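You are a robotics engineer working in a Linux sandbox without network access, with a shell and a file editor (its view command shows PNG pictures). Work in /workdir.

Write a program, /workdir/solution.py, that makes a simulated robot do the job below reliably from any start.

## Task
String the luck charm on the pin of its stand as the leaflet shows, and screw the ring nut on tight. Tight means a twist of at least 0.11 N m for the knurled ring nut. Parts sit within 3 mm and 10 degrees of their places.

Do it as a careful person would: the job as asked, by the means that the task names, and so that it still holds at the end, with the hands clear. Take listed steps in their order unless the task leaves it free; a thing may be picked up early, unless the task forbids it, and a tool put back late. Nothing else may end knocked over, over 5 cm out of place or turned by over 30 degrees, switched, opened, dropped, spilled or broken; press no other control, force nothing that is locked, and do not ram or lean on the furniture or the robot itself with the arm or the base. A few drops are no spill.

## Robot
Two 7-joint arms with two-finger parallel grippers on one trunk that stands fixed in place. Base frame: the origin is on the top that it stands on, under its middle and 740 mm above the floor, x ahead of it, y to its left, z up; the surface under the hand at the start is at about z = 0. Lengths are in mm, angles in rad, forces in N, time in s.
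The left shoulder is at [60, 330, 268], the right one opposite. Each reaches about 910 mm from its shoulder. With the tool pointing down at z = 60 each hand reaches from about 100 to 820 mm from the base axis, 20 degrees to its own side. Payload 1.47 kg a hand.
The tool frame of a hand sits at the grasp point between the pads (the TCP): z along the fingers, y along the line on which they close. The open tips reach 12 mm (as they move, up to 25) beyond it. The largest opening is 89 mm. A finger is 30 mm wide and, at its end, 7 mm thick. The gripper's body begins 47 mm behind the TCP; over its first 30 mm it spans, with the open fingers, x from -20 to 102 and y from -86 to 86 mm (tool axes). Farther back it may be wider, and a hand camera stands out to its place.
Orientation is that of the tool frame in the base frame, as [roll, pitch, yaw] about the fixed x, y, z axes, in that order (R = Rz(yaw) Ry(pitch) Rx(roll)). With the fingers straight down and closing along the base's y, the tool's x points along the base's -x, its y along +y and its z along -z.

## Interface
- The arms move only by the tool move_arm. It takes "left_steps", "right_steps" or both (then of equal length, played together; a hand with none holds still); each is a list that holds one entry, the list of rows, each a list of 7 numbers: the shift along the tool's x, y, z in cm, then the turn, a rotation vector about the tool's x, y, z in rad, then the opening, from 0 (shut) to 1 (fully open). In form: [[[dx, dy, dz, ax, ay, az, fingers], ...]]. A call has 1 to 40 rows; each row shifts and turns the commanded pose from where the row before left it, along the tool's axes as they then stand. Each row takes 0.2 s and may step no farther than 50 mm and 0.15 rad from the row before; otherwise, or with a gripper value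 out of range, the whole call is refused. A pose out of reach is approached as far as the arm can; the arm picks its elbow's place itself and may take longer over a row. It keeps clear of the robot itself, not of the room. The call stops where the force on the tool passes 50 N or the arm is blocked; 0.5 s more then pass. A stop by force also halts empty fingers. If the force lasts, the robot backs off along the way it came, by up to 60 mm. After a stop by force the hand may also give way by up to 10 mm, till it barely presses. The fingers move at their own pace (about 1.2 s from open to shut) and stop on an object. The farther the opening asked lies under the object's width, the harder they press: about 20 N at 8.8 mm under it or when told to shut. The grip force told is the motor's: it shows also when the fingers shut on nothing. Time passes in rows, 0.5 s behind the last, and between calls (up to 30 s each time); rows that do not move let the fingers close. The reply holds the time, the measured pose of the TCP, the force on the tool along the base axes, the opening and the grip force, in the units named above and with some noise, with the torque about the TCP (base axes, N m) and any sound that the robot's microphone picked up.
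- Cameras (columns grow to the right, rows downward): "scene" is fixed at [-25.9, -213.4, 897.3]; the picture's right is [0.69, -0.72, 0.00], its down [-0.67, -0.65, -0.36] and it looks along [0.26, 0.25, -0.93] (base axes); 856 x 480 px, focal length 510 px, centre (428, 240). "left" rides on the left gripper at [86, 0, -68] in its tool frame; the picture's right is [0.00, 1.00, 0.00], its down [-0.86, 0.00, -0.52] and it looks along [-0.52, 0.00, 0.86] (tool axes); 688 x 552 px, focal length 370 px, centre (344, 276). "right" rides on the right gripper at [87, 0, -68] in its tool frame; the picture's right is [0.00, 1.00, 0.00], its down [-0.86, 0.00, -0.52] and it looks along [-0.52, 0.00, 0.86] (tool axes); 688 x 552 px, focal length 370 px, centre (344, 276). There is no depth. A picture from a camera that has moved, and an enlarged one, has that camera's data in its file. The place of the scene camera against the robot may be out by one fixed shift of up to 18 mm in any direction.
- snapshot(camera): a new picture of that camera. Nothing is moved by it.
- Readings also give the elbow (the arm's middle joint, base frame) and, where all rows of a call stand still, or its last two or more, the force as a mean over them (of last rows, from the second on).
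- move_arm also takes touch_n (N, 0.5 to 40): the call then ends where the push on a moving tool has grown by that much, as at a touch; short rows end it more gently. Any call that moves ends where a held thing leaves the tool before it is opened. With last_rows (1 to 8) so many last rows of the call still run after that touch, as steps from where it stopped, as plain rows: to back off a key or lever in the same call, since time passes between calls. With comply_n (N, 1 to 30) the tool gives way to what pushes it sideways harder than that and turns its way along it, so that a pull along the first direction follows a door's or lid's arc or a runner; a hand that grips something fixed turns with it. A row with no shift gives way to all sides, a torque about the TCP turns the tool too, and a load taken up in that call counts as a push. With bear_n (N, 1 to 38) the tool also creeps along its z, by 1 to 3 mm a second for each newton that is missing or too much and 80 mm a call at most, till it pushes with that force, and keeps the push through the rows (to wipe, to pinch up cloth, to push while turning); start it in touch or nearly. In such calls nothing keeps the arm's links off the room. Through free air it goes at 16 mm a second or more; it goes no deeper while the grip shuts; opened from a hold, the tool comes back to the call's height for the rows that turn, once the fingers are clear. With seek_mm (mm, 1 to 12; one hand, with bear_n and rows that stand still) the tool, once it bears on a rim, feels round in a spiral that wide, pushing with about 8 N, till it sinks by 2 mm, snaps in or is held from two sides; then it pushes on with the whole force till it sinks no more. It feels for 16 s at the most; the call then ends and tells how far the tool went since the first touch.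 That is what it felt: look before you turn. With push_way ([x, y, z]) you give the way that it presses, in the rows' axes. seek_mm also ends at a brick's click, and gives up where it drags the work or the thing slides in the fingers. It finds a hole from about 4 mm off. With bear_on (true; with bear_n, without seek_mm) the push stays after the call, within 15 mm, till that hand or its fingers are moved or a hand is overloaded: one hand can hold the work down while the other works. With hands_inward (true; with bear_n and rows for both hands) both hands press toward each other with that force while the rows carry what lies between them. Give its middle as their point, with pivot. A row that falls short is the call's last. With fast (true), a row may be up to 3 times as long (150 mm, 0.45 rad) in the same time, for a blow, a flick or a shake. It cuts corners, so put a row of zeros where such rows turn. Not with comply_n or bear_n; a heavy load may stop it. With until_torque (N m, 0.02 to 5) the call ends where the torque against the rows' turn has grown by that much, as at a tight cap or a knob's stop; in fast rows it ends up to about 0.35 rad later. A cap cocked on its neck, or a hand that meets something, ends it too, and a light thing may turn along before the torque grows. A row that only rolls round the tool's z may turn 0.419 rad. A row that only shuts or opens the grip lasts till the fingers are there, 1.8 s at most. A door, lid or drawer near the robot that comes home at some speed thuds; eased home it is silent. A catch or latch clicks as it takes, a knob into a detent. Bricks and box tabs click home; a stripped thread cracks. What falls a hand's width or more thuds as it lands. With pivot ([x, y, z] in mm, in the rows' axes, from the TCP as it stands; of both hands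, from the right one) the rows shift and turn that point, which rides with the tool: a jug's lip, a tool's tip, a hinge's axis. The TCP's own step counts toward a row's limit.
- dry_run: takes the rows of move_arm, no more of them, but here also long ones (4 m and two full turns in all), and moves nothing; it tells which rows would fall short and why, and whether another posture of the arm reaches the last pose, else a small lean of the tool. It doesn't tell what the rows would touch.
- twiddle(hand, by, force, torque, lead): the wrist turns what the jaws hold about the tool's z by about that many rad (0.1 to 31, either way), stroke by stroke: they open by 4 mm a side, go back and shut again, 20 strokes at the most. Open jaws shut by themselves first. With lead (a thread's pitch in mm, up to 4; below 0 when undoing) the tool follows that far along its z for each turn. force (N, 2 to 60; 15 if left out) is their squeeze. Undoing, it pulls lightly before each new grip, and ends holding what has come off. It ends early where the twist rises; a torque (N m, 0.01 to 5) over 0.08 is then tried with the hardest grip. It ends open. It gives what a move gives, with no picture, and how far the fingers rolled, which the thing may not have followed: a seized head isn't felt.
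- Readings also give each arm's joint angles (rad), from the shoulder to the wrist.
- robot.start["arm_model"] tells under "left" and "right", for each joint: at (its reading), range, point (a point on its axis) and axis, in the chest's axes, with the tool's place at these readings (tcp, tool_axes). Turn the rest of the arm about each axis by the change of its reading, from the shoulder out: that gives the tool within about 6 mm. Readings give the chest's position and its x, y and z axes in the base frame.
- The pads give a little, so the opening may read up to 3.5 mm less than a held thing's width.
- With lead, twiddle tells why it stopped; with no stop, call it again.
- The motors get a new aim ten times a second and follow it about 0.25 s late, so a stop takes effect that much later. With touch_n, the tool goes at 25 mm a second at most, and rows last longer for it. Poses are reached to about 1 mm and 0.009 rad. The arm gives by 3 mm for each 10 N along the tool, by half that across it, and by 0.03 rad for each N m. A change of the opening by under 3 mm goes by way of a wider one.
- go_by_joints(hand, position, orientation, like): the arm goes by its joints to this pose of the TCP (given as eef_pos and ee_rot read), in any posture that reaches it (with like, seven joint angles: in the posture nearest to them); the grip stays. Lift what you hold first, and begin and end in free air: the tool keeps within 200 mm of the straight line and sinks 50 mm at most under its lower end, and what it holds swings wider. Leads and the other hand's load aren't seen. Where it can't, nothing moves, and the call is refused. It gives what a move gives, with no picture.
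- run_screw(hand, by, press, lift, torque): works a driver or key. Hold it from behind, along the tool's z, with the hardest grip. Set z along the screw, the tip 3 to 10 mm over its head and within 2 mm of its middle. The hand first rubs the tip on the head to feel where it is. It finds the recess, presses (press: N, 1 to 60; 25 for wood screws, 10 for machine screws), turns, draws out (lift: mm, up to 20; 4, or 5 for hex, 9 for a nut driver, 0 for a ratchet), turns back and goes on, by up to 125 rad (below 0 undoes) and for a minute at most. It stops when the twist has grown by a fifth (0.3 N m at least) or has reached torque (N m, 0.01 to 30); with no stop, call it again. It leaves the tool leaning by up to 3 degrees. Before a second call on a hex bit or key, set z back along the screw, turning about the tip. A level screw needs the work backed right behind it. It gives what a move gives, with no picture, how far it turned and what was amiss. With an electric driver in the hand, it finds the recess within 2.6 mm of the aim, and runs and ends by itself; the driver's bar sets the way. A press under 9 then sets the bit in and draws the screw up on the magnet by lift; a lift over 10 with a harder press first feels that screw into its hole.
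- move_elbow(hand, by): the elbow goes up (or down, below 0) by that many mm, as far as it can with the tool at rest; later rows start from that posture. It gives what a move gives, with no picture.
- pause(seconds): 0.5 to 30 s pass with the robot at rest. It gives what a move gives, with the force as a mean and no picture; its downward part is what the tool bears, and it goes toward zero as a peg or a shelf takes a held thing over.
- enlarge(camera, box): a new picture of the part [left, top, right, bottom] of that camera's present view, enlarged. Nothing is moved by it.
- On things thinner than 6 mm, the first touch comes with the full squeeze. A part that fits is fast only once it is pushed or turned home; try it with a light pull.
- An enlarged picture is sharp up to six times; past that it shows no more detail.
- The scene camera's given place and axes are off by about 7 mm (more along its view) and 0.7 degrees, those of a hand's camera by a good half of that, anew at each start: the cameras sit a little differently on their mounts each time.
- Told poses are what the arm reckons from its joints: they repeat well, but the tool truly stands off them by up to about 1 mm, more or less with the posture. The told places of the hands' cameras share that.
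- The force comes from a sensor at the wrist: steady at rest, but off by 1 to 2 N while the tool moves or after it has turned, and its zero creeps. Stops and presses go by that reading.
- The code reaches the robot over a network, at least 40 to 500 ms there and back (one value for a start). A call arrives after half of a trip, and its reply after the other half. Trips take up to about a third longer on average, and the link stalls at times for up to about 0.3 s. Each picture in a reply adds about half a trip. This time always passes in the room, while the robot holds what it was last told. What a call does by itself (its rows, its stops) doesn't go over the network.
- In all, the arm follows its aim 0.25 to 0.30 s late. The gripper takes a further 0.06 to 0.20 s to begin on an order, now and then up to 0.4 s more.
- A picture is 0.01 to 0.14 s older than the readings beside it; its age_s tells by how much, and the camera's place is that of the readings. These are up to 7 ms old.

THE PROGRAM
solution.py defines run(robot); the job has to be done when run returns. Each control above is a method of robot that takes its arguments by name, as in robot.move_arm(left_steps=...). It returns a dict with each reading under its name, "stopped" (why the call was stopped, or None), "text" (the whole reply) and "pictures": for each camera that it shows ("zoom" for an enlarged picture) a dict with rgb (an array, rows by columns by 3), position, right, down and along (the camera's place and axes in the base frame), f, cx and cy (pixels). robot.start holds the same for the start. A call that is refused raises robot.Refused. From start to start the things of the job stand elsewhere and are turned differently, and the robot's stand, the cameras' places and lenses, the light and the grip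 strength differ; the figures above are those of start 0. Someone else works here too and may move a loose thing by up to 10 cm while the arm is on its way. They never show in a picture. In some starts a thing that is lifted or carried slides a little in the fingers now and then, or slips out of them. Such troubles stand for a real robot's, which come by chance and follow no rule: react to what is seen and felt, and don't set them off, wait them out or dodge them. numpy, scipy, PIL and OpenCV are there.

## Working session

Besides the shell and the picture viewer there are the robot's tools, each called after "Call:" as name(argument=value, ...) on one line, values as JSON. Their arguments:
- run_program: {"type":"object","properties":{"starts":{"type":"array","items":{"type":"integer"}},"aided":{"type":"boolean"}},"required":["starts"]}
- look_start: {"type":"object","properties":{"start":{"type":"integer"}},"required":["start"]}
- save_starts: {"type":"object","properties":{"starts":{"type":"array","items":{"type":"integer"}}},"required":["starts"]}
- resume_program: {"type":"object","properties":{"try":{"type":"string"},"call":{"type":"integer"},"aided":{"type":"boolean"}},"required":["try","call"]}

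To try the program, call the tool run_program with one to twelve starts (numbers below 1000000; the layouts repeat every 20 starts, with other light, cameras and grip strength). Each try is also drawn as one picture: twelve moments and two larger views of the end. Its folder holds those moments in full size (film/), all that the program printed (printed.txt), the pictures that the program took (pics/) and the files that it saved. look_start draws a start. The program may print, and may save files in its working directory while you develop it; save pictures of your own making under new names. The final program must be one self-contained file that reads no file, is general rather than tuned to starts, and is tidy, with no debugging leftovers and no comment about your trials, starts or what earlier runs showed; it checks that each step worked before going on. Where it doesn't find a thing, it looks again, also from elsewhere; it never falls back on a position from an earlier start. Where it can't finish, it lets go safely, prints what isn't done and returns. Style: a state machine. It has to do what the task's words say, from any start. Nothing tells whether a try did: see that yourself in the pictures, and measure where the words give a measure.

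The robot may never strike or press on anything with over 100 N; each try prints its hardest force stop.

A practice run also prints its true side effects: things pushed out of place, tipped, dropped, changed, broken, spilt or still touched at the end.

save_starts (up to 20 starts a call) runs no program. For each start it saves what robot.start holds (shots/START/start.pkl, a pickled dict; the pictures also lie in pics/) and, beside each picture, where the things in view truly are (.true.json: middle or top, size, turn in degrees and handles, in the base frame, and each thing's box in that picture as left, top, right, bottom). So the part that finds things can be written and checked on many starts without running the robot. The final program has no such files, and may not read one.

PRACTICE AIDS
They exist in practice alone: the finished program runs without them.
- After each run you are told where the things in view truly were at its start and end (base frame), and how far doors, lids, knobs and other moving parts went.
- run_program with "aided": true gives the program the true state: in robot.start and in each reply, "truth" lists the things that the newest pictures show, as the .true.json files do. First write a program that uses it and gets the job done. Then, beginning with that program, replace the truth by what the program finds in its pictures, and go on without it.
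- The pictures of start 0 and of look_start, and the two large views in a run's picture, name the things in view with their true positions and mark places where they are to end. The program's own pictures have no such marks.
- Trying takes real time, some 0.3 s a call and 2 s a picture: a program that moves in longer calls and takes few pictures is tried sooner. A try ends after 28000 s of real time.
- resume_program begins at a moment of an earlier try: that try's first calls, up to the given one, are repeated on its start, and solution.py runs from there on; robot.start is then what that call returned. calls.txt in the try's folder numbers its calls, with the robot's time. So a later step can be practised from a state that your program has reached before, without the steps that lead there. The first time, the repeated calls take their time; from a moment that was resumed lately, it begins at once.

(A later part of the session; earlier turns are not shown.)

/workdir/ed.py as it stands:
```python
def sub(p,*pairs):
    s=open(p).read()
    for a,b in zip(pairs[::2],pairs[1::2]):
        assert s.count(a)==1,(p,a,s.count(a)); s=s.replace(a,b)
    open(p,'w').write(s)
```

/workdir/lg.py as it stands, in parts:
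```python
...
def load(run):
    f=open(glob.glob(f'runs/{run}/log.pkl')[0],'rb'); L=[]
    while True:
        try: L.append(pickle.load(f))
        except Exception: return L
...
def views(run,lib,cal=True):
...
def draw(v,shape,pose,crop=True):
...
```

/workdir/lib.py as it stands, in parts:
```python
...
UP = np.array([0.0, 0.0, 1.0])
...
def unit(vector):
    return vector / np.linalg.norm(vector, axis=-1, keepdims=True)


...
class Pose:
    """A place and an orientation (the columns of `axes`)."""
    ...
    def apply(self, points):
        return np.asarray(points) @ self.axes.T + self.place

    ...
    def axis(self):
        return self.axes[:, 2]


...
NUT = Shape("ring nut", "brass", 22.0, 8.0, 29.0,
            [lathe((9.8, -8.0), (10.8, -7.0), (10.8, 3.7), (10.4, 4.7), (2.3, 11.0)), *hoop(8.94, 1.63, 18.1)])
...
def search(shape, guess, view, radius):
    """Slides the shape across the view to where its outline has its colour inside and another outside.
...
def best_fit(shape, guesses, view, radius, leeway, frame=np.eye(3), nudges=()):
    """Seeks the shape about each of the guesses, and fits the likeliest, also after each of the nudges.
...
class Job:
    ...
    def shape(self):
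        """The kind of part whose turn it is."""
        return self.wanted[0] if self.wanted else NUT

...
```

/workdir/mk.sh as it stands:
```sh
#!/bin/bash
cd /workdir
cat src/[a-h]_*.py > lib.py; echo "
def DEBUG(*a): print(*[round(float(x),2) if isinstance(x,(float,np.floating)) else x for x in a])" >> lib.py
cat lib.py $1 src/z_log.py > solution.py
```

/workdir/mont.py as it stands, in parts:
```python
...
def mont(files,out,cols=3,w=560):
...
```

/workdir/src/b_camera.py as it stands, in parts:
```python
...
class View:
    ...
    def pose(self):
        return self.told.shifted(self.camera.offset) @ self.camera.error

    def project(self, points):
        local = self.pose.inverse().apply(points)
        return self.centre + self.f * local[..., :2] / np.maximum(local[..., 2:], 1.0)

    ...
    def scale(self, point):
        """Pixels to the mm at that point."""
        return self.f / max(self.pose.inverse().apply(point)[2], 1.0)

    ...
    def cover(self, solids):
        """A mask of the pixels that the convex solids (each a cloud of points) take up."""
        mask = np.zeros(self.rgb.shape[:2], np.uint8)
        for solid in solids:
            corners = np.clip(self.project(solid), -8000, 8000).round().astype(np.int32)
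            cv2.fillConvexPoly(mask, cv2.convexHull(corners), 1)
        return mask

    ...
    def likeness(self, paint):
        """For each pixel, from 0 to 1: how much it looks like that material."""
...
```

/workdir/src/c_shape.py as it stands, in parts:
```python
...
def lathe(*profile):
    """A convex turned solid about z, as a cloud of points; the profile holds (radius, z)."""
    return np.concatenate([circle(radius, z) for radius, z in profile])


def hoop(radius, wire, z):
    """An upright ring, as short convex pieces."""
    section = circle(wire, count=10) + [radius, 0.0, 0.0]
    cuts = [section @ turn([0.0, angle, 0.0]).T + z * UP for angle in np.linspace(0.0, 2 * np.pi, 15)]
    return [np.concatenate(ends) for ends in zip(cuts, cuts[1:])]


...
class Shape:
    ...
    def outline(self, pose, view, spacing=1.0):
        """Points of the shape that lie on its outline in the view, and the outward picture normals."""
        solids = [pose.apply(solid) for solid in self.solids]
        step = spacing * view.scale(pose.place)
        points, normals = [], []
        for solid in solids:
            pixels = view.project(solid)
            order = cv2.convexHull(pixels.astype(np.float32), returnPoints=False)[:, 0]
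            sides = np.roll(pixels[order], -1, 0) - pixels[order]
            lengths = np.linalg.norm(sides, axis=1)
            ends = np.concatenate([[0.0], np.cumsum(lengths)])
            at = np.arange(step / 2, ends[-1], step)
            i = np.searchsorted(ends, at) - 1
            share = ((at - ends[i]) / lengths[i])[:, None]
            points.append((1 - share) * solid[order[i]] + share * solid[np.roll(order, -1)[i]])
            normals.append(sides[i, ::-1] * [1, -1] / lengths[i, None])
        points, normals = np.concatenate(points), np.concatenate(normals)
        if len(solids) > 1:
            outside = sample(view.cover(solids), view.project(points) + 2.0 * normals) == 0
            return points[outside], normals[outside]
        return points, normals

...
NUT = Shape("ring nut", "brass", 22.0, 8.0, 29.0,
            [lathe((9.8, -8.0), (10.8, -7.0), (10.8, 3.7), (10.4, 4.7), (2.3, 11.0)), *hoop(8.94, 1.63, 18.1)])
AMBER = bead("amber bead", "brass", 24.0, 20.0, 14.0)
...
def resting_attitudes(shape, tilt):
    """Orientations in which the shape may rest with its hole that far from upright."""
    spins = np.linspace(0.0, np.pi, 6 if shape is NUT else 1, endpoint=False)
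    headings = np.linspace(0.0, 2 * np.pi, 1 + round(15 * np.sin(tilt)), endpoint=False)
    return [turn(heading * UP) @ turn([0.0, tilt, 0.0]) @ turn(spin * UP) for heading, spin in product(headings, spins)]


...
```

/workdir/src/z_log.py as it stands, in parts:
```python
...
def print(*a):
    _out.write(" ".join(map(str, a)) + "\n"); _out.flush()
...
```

View /workdir/v/m.png

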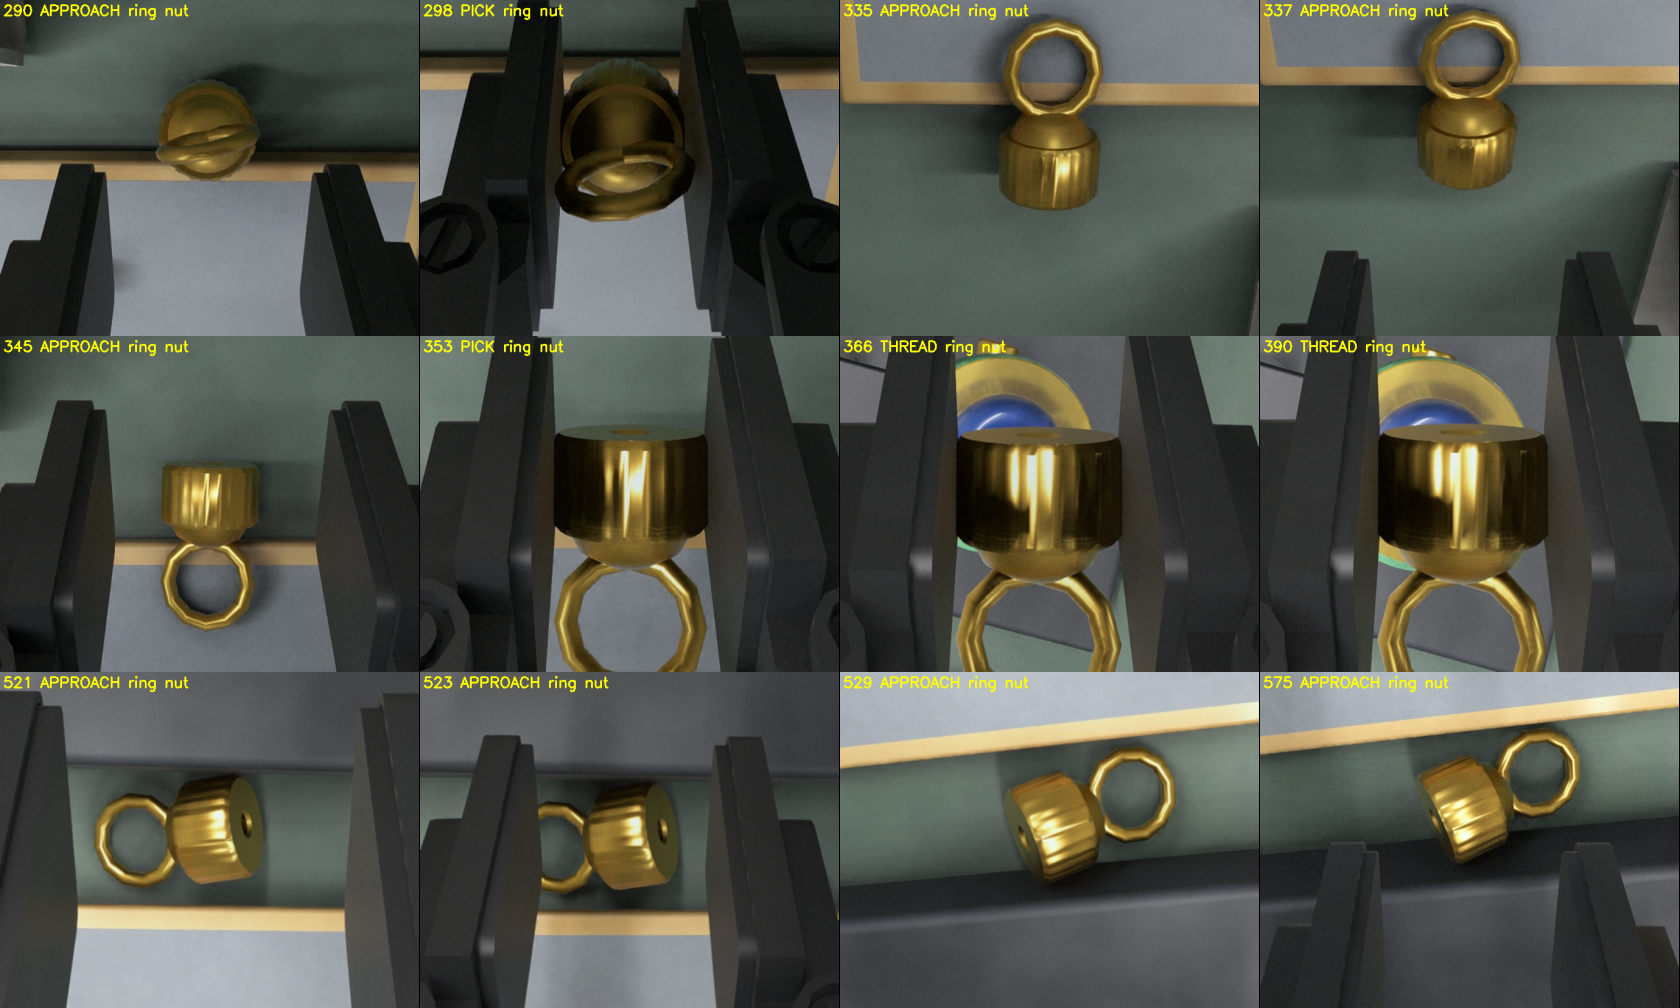

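```bash
cd /workdir && cat > t_nut2.py <<'E'
import lg,lib,mont,sys,cv2,numpy as np,pickle,os,time
from lib import *
if not os.path.exists('v/nut.pkl'):
    L,A,V=lg.views('015_start26',lib)
    pickle.dump([v for v in V if v.kind=='enlarge' and 'nut' in v.tag],open('v/nut.pkl','wb'))
V={v.n:v for v in pickle.load(open('v/nut.pkl','rb'))}
def ax(a,flat=True):
    z=unit(np.array(a,float)); x=unit(np.cross(UP,z)); return np.column_stack([x,np.cross(z,x),z])
G={290:([456,-209,21],[.42,.02,.9]),337:([439,-219,11],[-1,.03,0]),345:([439,-219,11],[-1,.03,0]),353:([439,-219,35],[-1,0,0]),521:([361,121,8],[.91,.2,-.36]),529:([361,121,8],[.91,.2,-.36])}
if __name__=='__main__':
    ims=[]
    for n,(c,a) in G.items():
        R=ax(a); v=V[n]
        p,s=best_fit(NUT,[Pose(np.array(c)-10.5*R[:,2],R)],v,5,(3,3,3,.15,.15,.3))
        print(n,p.place+10.5*p.axis-c,p.axis,s,search(NUT,p,v,0)[1]); ims.append(lg.draw(v,NUT,p))
    mont.mont(ims,'v/m.png',3,560)
E
python3 t_nut2.py
```

```text
290 [-0.35  0.62 -0.1 ] [0.38 0.02 0.92] 0.5901177156032447 0.84685373
337 [ 0.73 -0.48 -0.35] [-1.    0.03  0.01] 0.6976902911157385 0.8469037
345 [ 0.06  0.42 -1.87] [-1.    0.02 -0.01] 0.5045777252621044 0.79000473
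353 [-0.08  0.59 -0.77] [-1.    0.01  0.02] 0.5721101644648473 0.52587813
521 [-0.8   0.24  0.96] [ 0.93  0.13 -0.35] 0.5037888298228079 0.88831115
529 [-0.71  0.05  0.18] [ 0.93  0.15 -0.34] 0.3520415425848168 0.80756503
```

View /workdir/v/m.png

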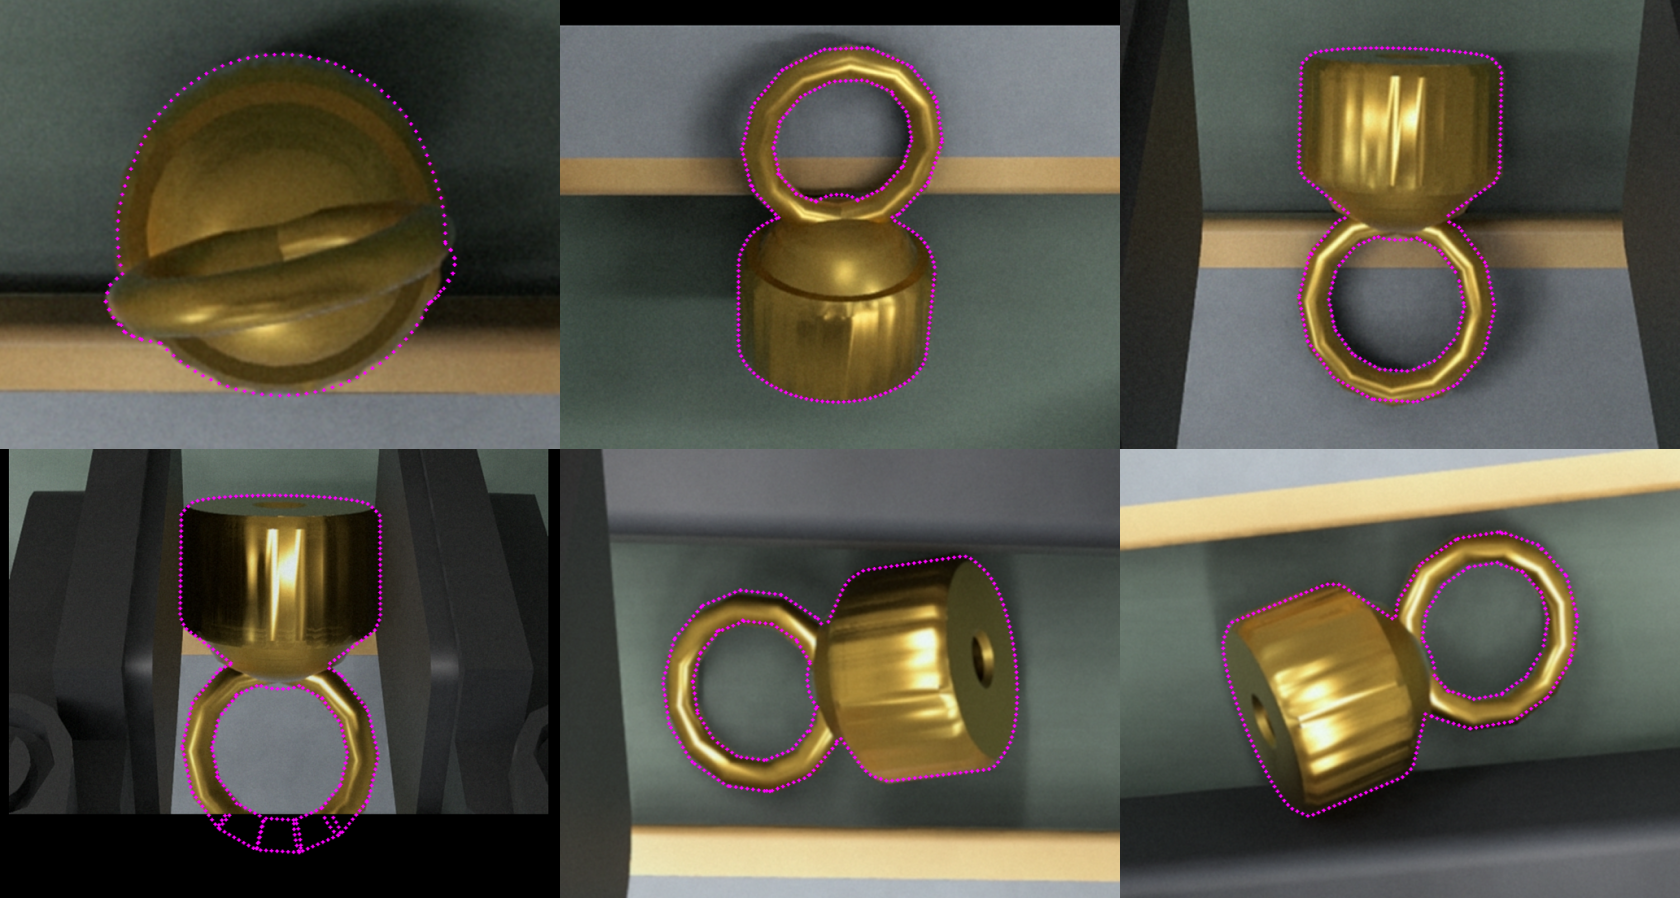

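```bash
cd /workdir && python3 - <<'E'
from ed import sub
sub('src/c_shape.py','np.linspace(0.0, 2 * np.pi, 15)]','np.linspace(0.0, 2 * np.pi, 13)]',
'''            [lathe((9.8, -8.0), (10.8, -7.0), (10.8, 3.7), (10.4, 4.7), (2.3, 11.0)), *hoop(8.94, 1.63, 18.1)])''',
'''            [lathe((9.8, -8.0), (10.8, -7.0), (10.8, 3.7), (10.4, 4.7), (9.6, 5.1)),
             lathe((8.7, 5.0), (6.9, 8.2), (2.9, 10.3)), *hoop(9.0, 1.63, 18.1)])''',
'''view.project(points) + 2.0 * normals) == 0''','''view.project(points) + 2.0 * normals, 1) == 0''')
E
./mk.sh; cat > t_sc.py <<'E'
from t_nut2 import *
def iou(shape,pose,v):
    m=v.cover([pose.apply(s) for s in shape.solids]); like=v.likeness(shape.paint)
    d=cv2.distanceTransform(1-m,cv2.DIST_L2,3)<6*v.scale(pose.place)
    return (like*m).sum()/(m.sum()+(like*d*(1-m)).sum())
for n,c in ((280,[451,-209,8]),(290,[451,-209,11]),(335,[448,-220,8]),(343,[450,-220,11]),(345,[450,-220,11]),(521,[350,122,8]),(523,[350,120,8]),(529,[350,120,11])):
    v=V[n]; o=str(n); t=time.time()
    for tilt in (0,.4,1.57,1.94):
        give=.15 if tilt else .001
        p,s=best_fit(NUT,[Pose(np.array(c,float),a) for a in resting_attitudes(NUT,tilt)],v,12,(3,3,3,give,give,.3))
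        k=search(NUT,p,v,0)[1]
        o+=' | %3d s%2d c%2d i%2d'%(np.degrees(np.arccos(p.axis[2])),s*100,k*100,100*iou(NUT,p,v))
    print(o,round(time.time()-t))
E
python3 t_nut2.py; python3 t_sc.py
```

```text
290 [-0.3   0.6  -0.14] [0.39 0.02 0.92] 0.6153797841231616 0.8346687
337 [ 0.69 -0.49 -0.29] [-1.    0.03  0.01] 0.6932073576704275 0.8529522
345 [ 0.01  0.4  -1.76] [-1.    0.02 -0.03] 0.5574712204408767 0.78451526
353 [-0.1   0.6  -0.62] [-1.    0.01  0.01] 0.7846130397911615 0.6802195
521 [-0.87  0.42  0.73] [ 0.92  0.14 -0.36] 0.47731255394488137 0.8894026
529 [-0.52  0.58  1.31] [ 0.92  0.15 -0.36] 0.37331096063621694 0.8162577
280 |   0 s42 c74 i79 |  24 s61 c85 i77 | 100 s35 c51 i60 | 107 s32 c55 i60 2
290 |   0 s32 c43 i47 |  25 s55 c78 i80 |  98 s32 c61 i72 | 104 s32 c62 i73 2
335 |   0 s52 c67 i77 |  24 s51 c81 i78 |  89 s64 c86 i84 | 110 s36 c62 i45 3
343 |   0 s37 c56 i68 |  18 s33 c56 i64 |  89 s54 c80 i82 | 104 s27 c55 i68 2
345 |   0 s34 c55 i67 |  20 s35 c56 i70 |  91 s57 c78 i82 | 107 s36 c62 i69 2
521 |   0 s49 c71 i79 |  20 s32 c55 i37 |  79 s34 c67 i78 | 111 s56 c88 i87 2
523 |   0 s49 c68 i78 |  24 s34 c55 i44 |  64 s36 c57 i73 | 111 s44 c65 i79 2
529 |   0 s23 c45 i43 |  19 s39 c60 i73 |  96 s36 c62 i49 | 111 s33 c82 i79 2
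```

```bash
cd /workdir && ls && wc -l src/*.py && cat mk.sh && cat src/a_base.py src/b_camera.py
```

```text
ba0.py
col.py
dist.py
ed.py
explib.py
geo.py
leaf.py
lg.py
lib.py
mk.sh
mont.py
pics
prof.py
runs
shots
show.py
sm.py
solution.py
src
start0
t_cal.py
t_cal2.py
t_cmd.py
t_ik.py
t_loose.py
t_map.py
t_nut.py
t_nut2.py
t_on.py
t_opt.py
t_opt2.py
t_p2.py
t_pin.py
t_plan.py
t_prof.py
t_sc.py
t_scale.py
t_stand.py
t_x.py
tr.py
v
  101 src/a_base.py
  191 src/b_camera.py
  175 src/c_shape.py
  183 src/d_scene.py
  187 src/e_arm.py
  156 src/f_grasp.py
  444 src/g_job.py
   30 src/x_cap.py
   20 src/x_data.py
   28 src/x_flat.py
   69 src/x_nut.py
   37 src/x_torque.py
   42 src/z_log.py
 1663 total
#!/bin/bash
cd /workdir
cat src/[a-h]_*.py > lib.py; echo "
def DEBUG(*a): print(*[round(float(x),2) if isinstance(x,(float,np.floating)) else x for x in a])" >> lib.py
cat lib.py $1 src/z_log.py > solution.py
"""String the luck charm on the pin of its stand and screw the ring nut on tight.

The job is a state machine (class Job).  Both hand cameras survey the table and calibrate their own
mounts from the overlap of their pictures.  Each part is then measured from near by, picked up,
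measured again in the fingers together with the tip of the pin, and lowered over the pin with a force
guard.  Lengths are in mm, angles in rad, places in the base frame unless a name says otherwise.
"""
import heapq
from dataclasses import dataclass, replace
from enum import Enum, auto
from functools import cached_property, lru_cache
from itertools import combinations, product

import cv2
import numpy as np
from scipy.optimize import least_squares
from scipy.spatial.transform import Rotation

# --------------------------------------------------------------------------------------- geometry

UP = np.array([0.0, 0.0, 1.0])
FINGERS_DOWN = np.diag([-1.0, 1.0, -1.0])


def unit(vector):
    return vector / np.linalg.norm(vector, axis=-1, keepdims=True)


def turn(rotation_vector):
    return Rotation.from_rotvec(rotation_vector).as_matrix()


def turn_vector(matrix):
    return Rotation.from_matrix(matrix).as_rotvec()


def angle_between(a, b):
    return np.arctan2(np.linalg.norm(np.cross(a, b)), a @ b)


def swing(a, b):
    """The shortest rotation that takes the direction a to the direction b."""
    axis = np.cross(a, b)
    return turn(axis * angle_between(a, b) / max(np.linalg.norm(axis), 1e-12))


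def tool_axes(yaw, pitch=0.0):
    """Fingers down, the camera looking toward `yaw`; a pitch above zero raises the camera."""
    return turn(yaw * UP) @ FINGERS_DOWN @ turn([0.0, pitch, 0.0])


def yaw_of(axes):
    """The yaw of a tool orientation, as tool_axes takes it."""
    return np.arctan2(-axes[0, 1], axes[1, 1])


def at_height(point, z):
    return np.array([point[0], point[1], z], float)


def level_distance(a, b):
    return np.hypot(a[0] - b[0], a[1] - b[1])


def meeting_point(origins, targets):
    """Where the rays from the origins through the targets come nearest to each other, and by how much they miss it."""
    across = [np.eye(3) - np.outer(ray, ray) for ray in unit(np.subtract(targets, origins))]
    point = np.linalg.solve(sum(across), sum(a @ origin for a, origin in zip(across, origins)))
    return point, max(np.linalg.norm(a @ (point - origin)) for a, origin in zip(across, origins))


def ramp(value, zero, one):
    return np.clip((value - zero) / (one - zero), 0.0, 1.0)


@dataclass
class Pose:
    """A place and an orientation (the columns of `axes`)."""
    place: np.ndarray
    axes: np.ndarray

    def __matmul__(self, other):
        return Pose(self.place + self.axes @ other.place, self.axes @ other.axes)

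    def inverse(self):
        return Pose(-self.axes.T @ self.place, self.axes.T)

    def apply(self, points):
        return np.asarray(points) @ self.axes.T + self.place

    def shifted(self, by):
        return Pose(self.place + by, self.axes)

    @property
    def axis(self):
        return self.axes[:, 2]


class Trouble(Exception):
    """A step that has not worked."""


# ---------------------------------------------------------------------------------------- cameras

TABLE_TINT = np.array([0.87, 1.0, 0.92])    # the green mat, where white paper is neutral

# Hue (degrees: from, to) and least saturation of each material.
PAINTS = {
    "rosewood": (13.0, 33.0, 0.30),
    "lacquer": (-15.0, 13.0, 0.40),
    "porcelain": (200.0, 245.0, 0.25),
    "jade": (115.0, 165.0, 0.25),
    "brass": (34.0, 68.0, 0.35),
}
GREYS = {"slate": 1.15, "onyx": 0.8}        # the lightest that each gets, as a multiple of the mat


class Camera:
    """What is learnt about a hand camera: its colour cast and the error of its told mount."""

    def __init__(self):
        self.calibrated = False
        self.balance = np.ones(3)
        self.error = Pose(np.zeros(3), np.eye(3))
        self.offset = np.zeros(3)       # between its told places and those of the tool

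    def calibrate(self, views):
        if not self.calibrated:
            self.learn_colours(views)
            self.learn_mount(views)
            self.calibrated = True

    def learn_colours(self, views):
        """The mat fills most of a survey picture and is its greenest large area."""
        pixels = np.concatenate([view.rgb[:300:4, ::4].reshape(-1, 3) for view in views]) + 1.0
        green = pixels[:, 1] / np.sqrt(pixels[:, 0] * pixels[:, 2])
        low, high = np.percentile(green, [10, 80])
        mat = pixels[abs(green - high) < 0.5 * (high - low)]
        self.balance = TABLE_TINT / np.median(mat / mat[:, 1:2], axis=0)

    def learn_mount(self, views):
        """Finds the mount for which the rays of matching picture features meet."""
        matcher = cv2.BFMatcher()
        pairs = []
        for a, b in combinations(views, 2):
            if min(len(a.features[0]), len(b.features[0])) < 8:
                continue
            if np.linalg.norm(a.told.place - b.told.place) < 15.0:
                continue
            good = [(best.queryIdx, best.trainIdx)
                    for best, second in matcher.knnMatch(a.features[1], b.features[1], 2)
                    if best.distance < 0.7 * second.distance]
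            if good:
                in_a, in_b = np.transpose(good)
                pairs.append((a, b, a.features[0][in_a], b.features[0][in_b]))
        if not pairs:
            raise Trouble("the pictures of a hand camera have nothing in common")

        def misses(x):
            error, found = Pose(x[:3], turn(x[3:])), []
            for a, b, rays_a, rays_b in pairs:
                pose_a, pose_b = a.told @ error, b.told @ error
                rays_b = rays_b @ pose_b.axes.T
                plane_a = np.cross(pose_b.place - pose_a.place, rays_a @ pose_a.axes.T)
                plane_b = np.cross(pose_b.place - pose_a.place, rays_b)
                found.append(a.f * (plane_a * rays_b).sum(1) / np.sqrt((plane_a ** 2 + plane_b ** 2).sum(1)))
            return np.concatenate(found)

        x = np.zeros(6)
        for pixels in (4.0, 1.0, 0.4):
            x = least_squares(misses, x, loss="cauchy", f_scale=pixels, x_scale=[1.0] * 3 + [0.003] * 3).x
        if np.sum(abs(misses(x)) < 0.5) < 80 or np.linalg.norm(x[:3]) > 30.0:
            raise Trouble("a hand camera could not be calibrated")
        self.error = Pose(x[:3], turn(x[3:]))
        self.offset = np.linalg.lstsq(np.vstack([np.hstack([view.tool.axes, np.eye(3)]) for view in views]),
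                                      np.concatenate([view.tool.place - view.told.place for view in views]),
                                      rcond=None)[0][3:]


class View:
    """One picture of a hand camera, with the pose of the tool when it was taken."""

    def __init__(self, picture, camera, tool, opening):
        self.rgb = np.asarray(picture["rgb"], np.uint8)
        self.camera = camera
        axes = np.column_stack([picture["right"], picture["down"], picture["along"]])
        self.told = Pose(np.array(picture["position"], float), turn(turn_vector(axes)))
        self.tool = tool
        self.opening = opening
        self.f = float(picture["f"])
        self.centre = np.array([picture["cx"], picture["cy"]], float) - 0.5

    @property
    def pose(self):
        return self.told.shifted(self.camera.offset) @ self.camera.error

    def project(self, points):
        local = self.pose.inverse().apply(points)
        return self.centre + self.f * local[..., :2] / np.maximum(local[..., 2:], 1.0)

    def local_rays(self, pixels):
        flat = (np.asarray(pixels, float) - self.centre) / self.f
        return unit(np.concatenate([flat, np.ones(flat.shape[:-1] + (1,))], -1))

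    def on_plane(self, pixels, point, normal=UP):
        pose = self.pose
        rays = self.local_rays(pixels) @ pose.axes.T
        return pose.place + rays * np.asarray((point - pose.place) @ normal / (rays @ normal))[..., None]

    def scale(self, point):
        """Pixels to the mm at that point."""
        return self.f / max(self.pose.inverse().apply(point)[2], 1.0)

    def sample(self, image, points, outside=0.0):
        """The values of an image of this view at points in the room."""
        return sample(image, self.project(points), outside)

    def cover(self, solids):
        """A mask of the pixels that the convex solids (each a cloud of points) take up."""
        mask = np.zeros(self.rgb.shape[:2], np.uint8)
        for solid in solids:
            corners = np.clip(self.project(solid), -8000, 8000).round().astype(np.int32)
            cv2.fillConvexPoly(mask, cv2.convexHull(corners), 1)
        return mask

    @cached_property
    def fingers(self):
        """A generous mask of the hand's own fingers."""
        inner = self.opening / 2 - 3.0
        solids = [self.tool.apply(list(product((-17, 17), side * np.array([inner, inner + thick]), (-50, end))))
                  for side in (-1, 1) for thick, end in ((17, 27), (40, -18))]
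        return self.cover(solids)

    @cached_property
    def features(self):
        grey = cv2.cvtColor(self.rgb, cv2.COLOR_RGB2GRAY)
        sift = cv2.SIFT_create(nfeatures=1500, contrastThreshold=0.005, edgeThreshold=20, sigma=1.3)
        spots, looks = sift.detectAndCompute(grey, 1 - self.fingers)
        pixels = np.reshape([spot.pt for spot in spots], (-1, 2)) - 0.25     # SIFT's own offset
        return self.local_rays(pixels), unit(np.sqrt(looks)) if spots else None

    @property
    @lru_cache(maxsize=2)
    def colour(self):
        return cv2.GaussianBlur((self.rgb * self.camera.balance).astype(np.float32), (0, 0), 0.8)

    @property
    @lru_cache(maxsize=2)
    def hsv(self):
        hsv = cv2.cvtColor(self.colour, cv2.COLOR_RGB2HSV)
        hsv[..., 0] = (hsv[..., 0] + 60.0) % 360.0 - 60.0
        return hsv

    @property
    @lru_cache(maxsize=2)
    def tone(self):
        return np.sqrt(self.colour)

    @property
    @lru_cache(maxsize=2)
    def darkness(self):
        return -np.log(self.colour.mean(2) + 5.0)

    @cached_property
    def mat_value(self):
        """How light the mat is, which tells the exposure."""
        mat = self.likeness("mat") > 0.5
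        return np.median(self.hsv[..., 2][mat] if mat.any() else self.hsv[..., 2])

    @lru_cache(maxsize=3)
    def likeness(self, paint):
        """For each pixel, from 0 to 1: how much it looks like that material."""
        hue, saturation, value = np.moveaxis(self.hsv, -1, 0)
        if paint in PAINTS:
            first, last, least = PAINTS[paint]
            return (ramp(hue, first - 3, first + 3) * ramp(hue, last + 3, last - 3)
                    * ramp(saturation, least - 0.07, least + 0.07) * ramp(saturation * value, 4.0, 9.0))
        if paint in GREYS:
            return ((1 - self.likeness("mat")) * ramp(saturation, 0.3, 0.2)
                    * ramp(value / self.mat_value / GREYS[paint], 1.1, 0.9))
        red, green, blue = np.moveaxis(cv2.blur(self.colour, (3, 3)) + 1.0, -1, 0)
        return ramp(green / np.sqrt(red * blue), 1.04, 1.08) * ramp(saturation, 0.28, 0.22)


def sample(image, pixels, outside=0.0):
    """Interpolated values of an image at an array of (column, row)."""
    grid = np.asarray(pixels, np.float32)
    grid = grid.reshape(-1, grid.shape[-2] if grid.ndim > 1 else 1, 2)
    values = cv2.remap(image, grid, None, cv2.INTER_LINEAR, borderMode=cv2.BORDER_CONSTANT,
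                       borderValue=(outside,) * 3)
    return values.reshape(np.shape(pixels)[:-1] + image.shape[2:])
```

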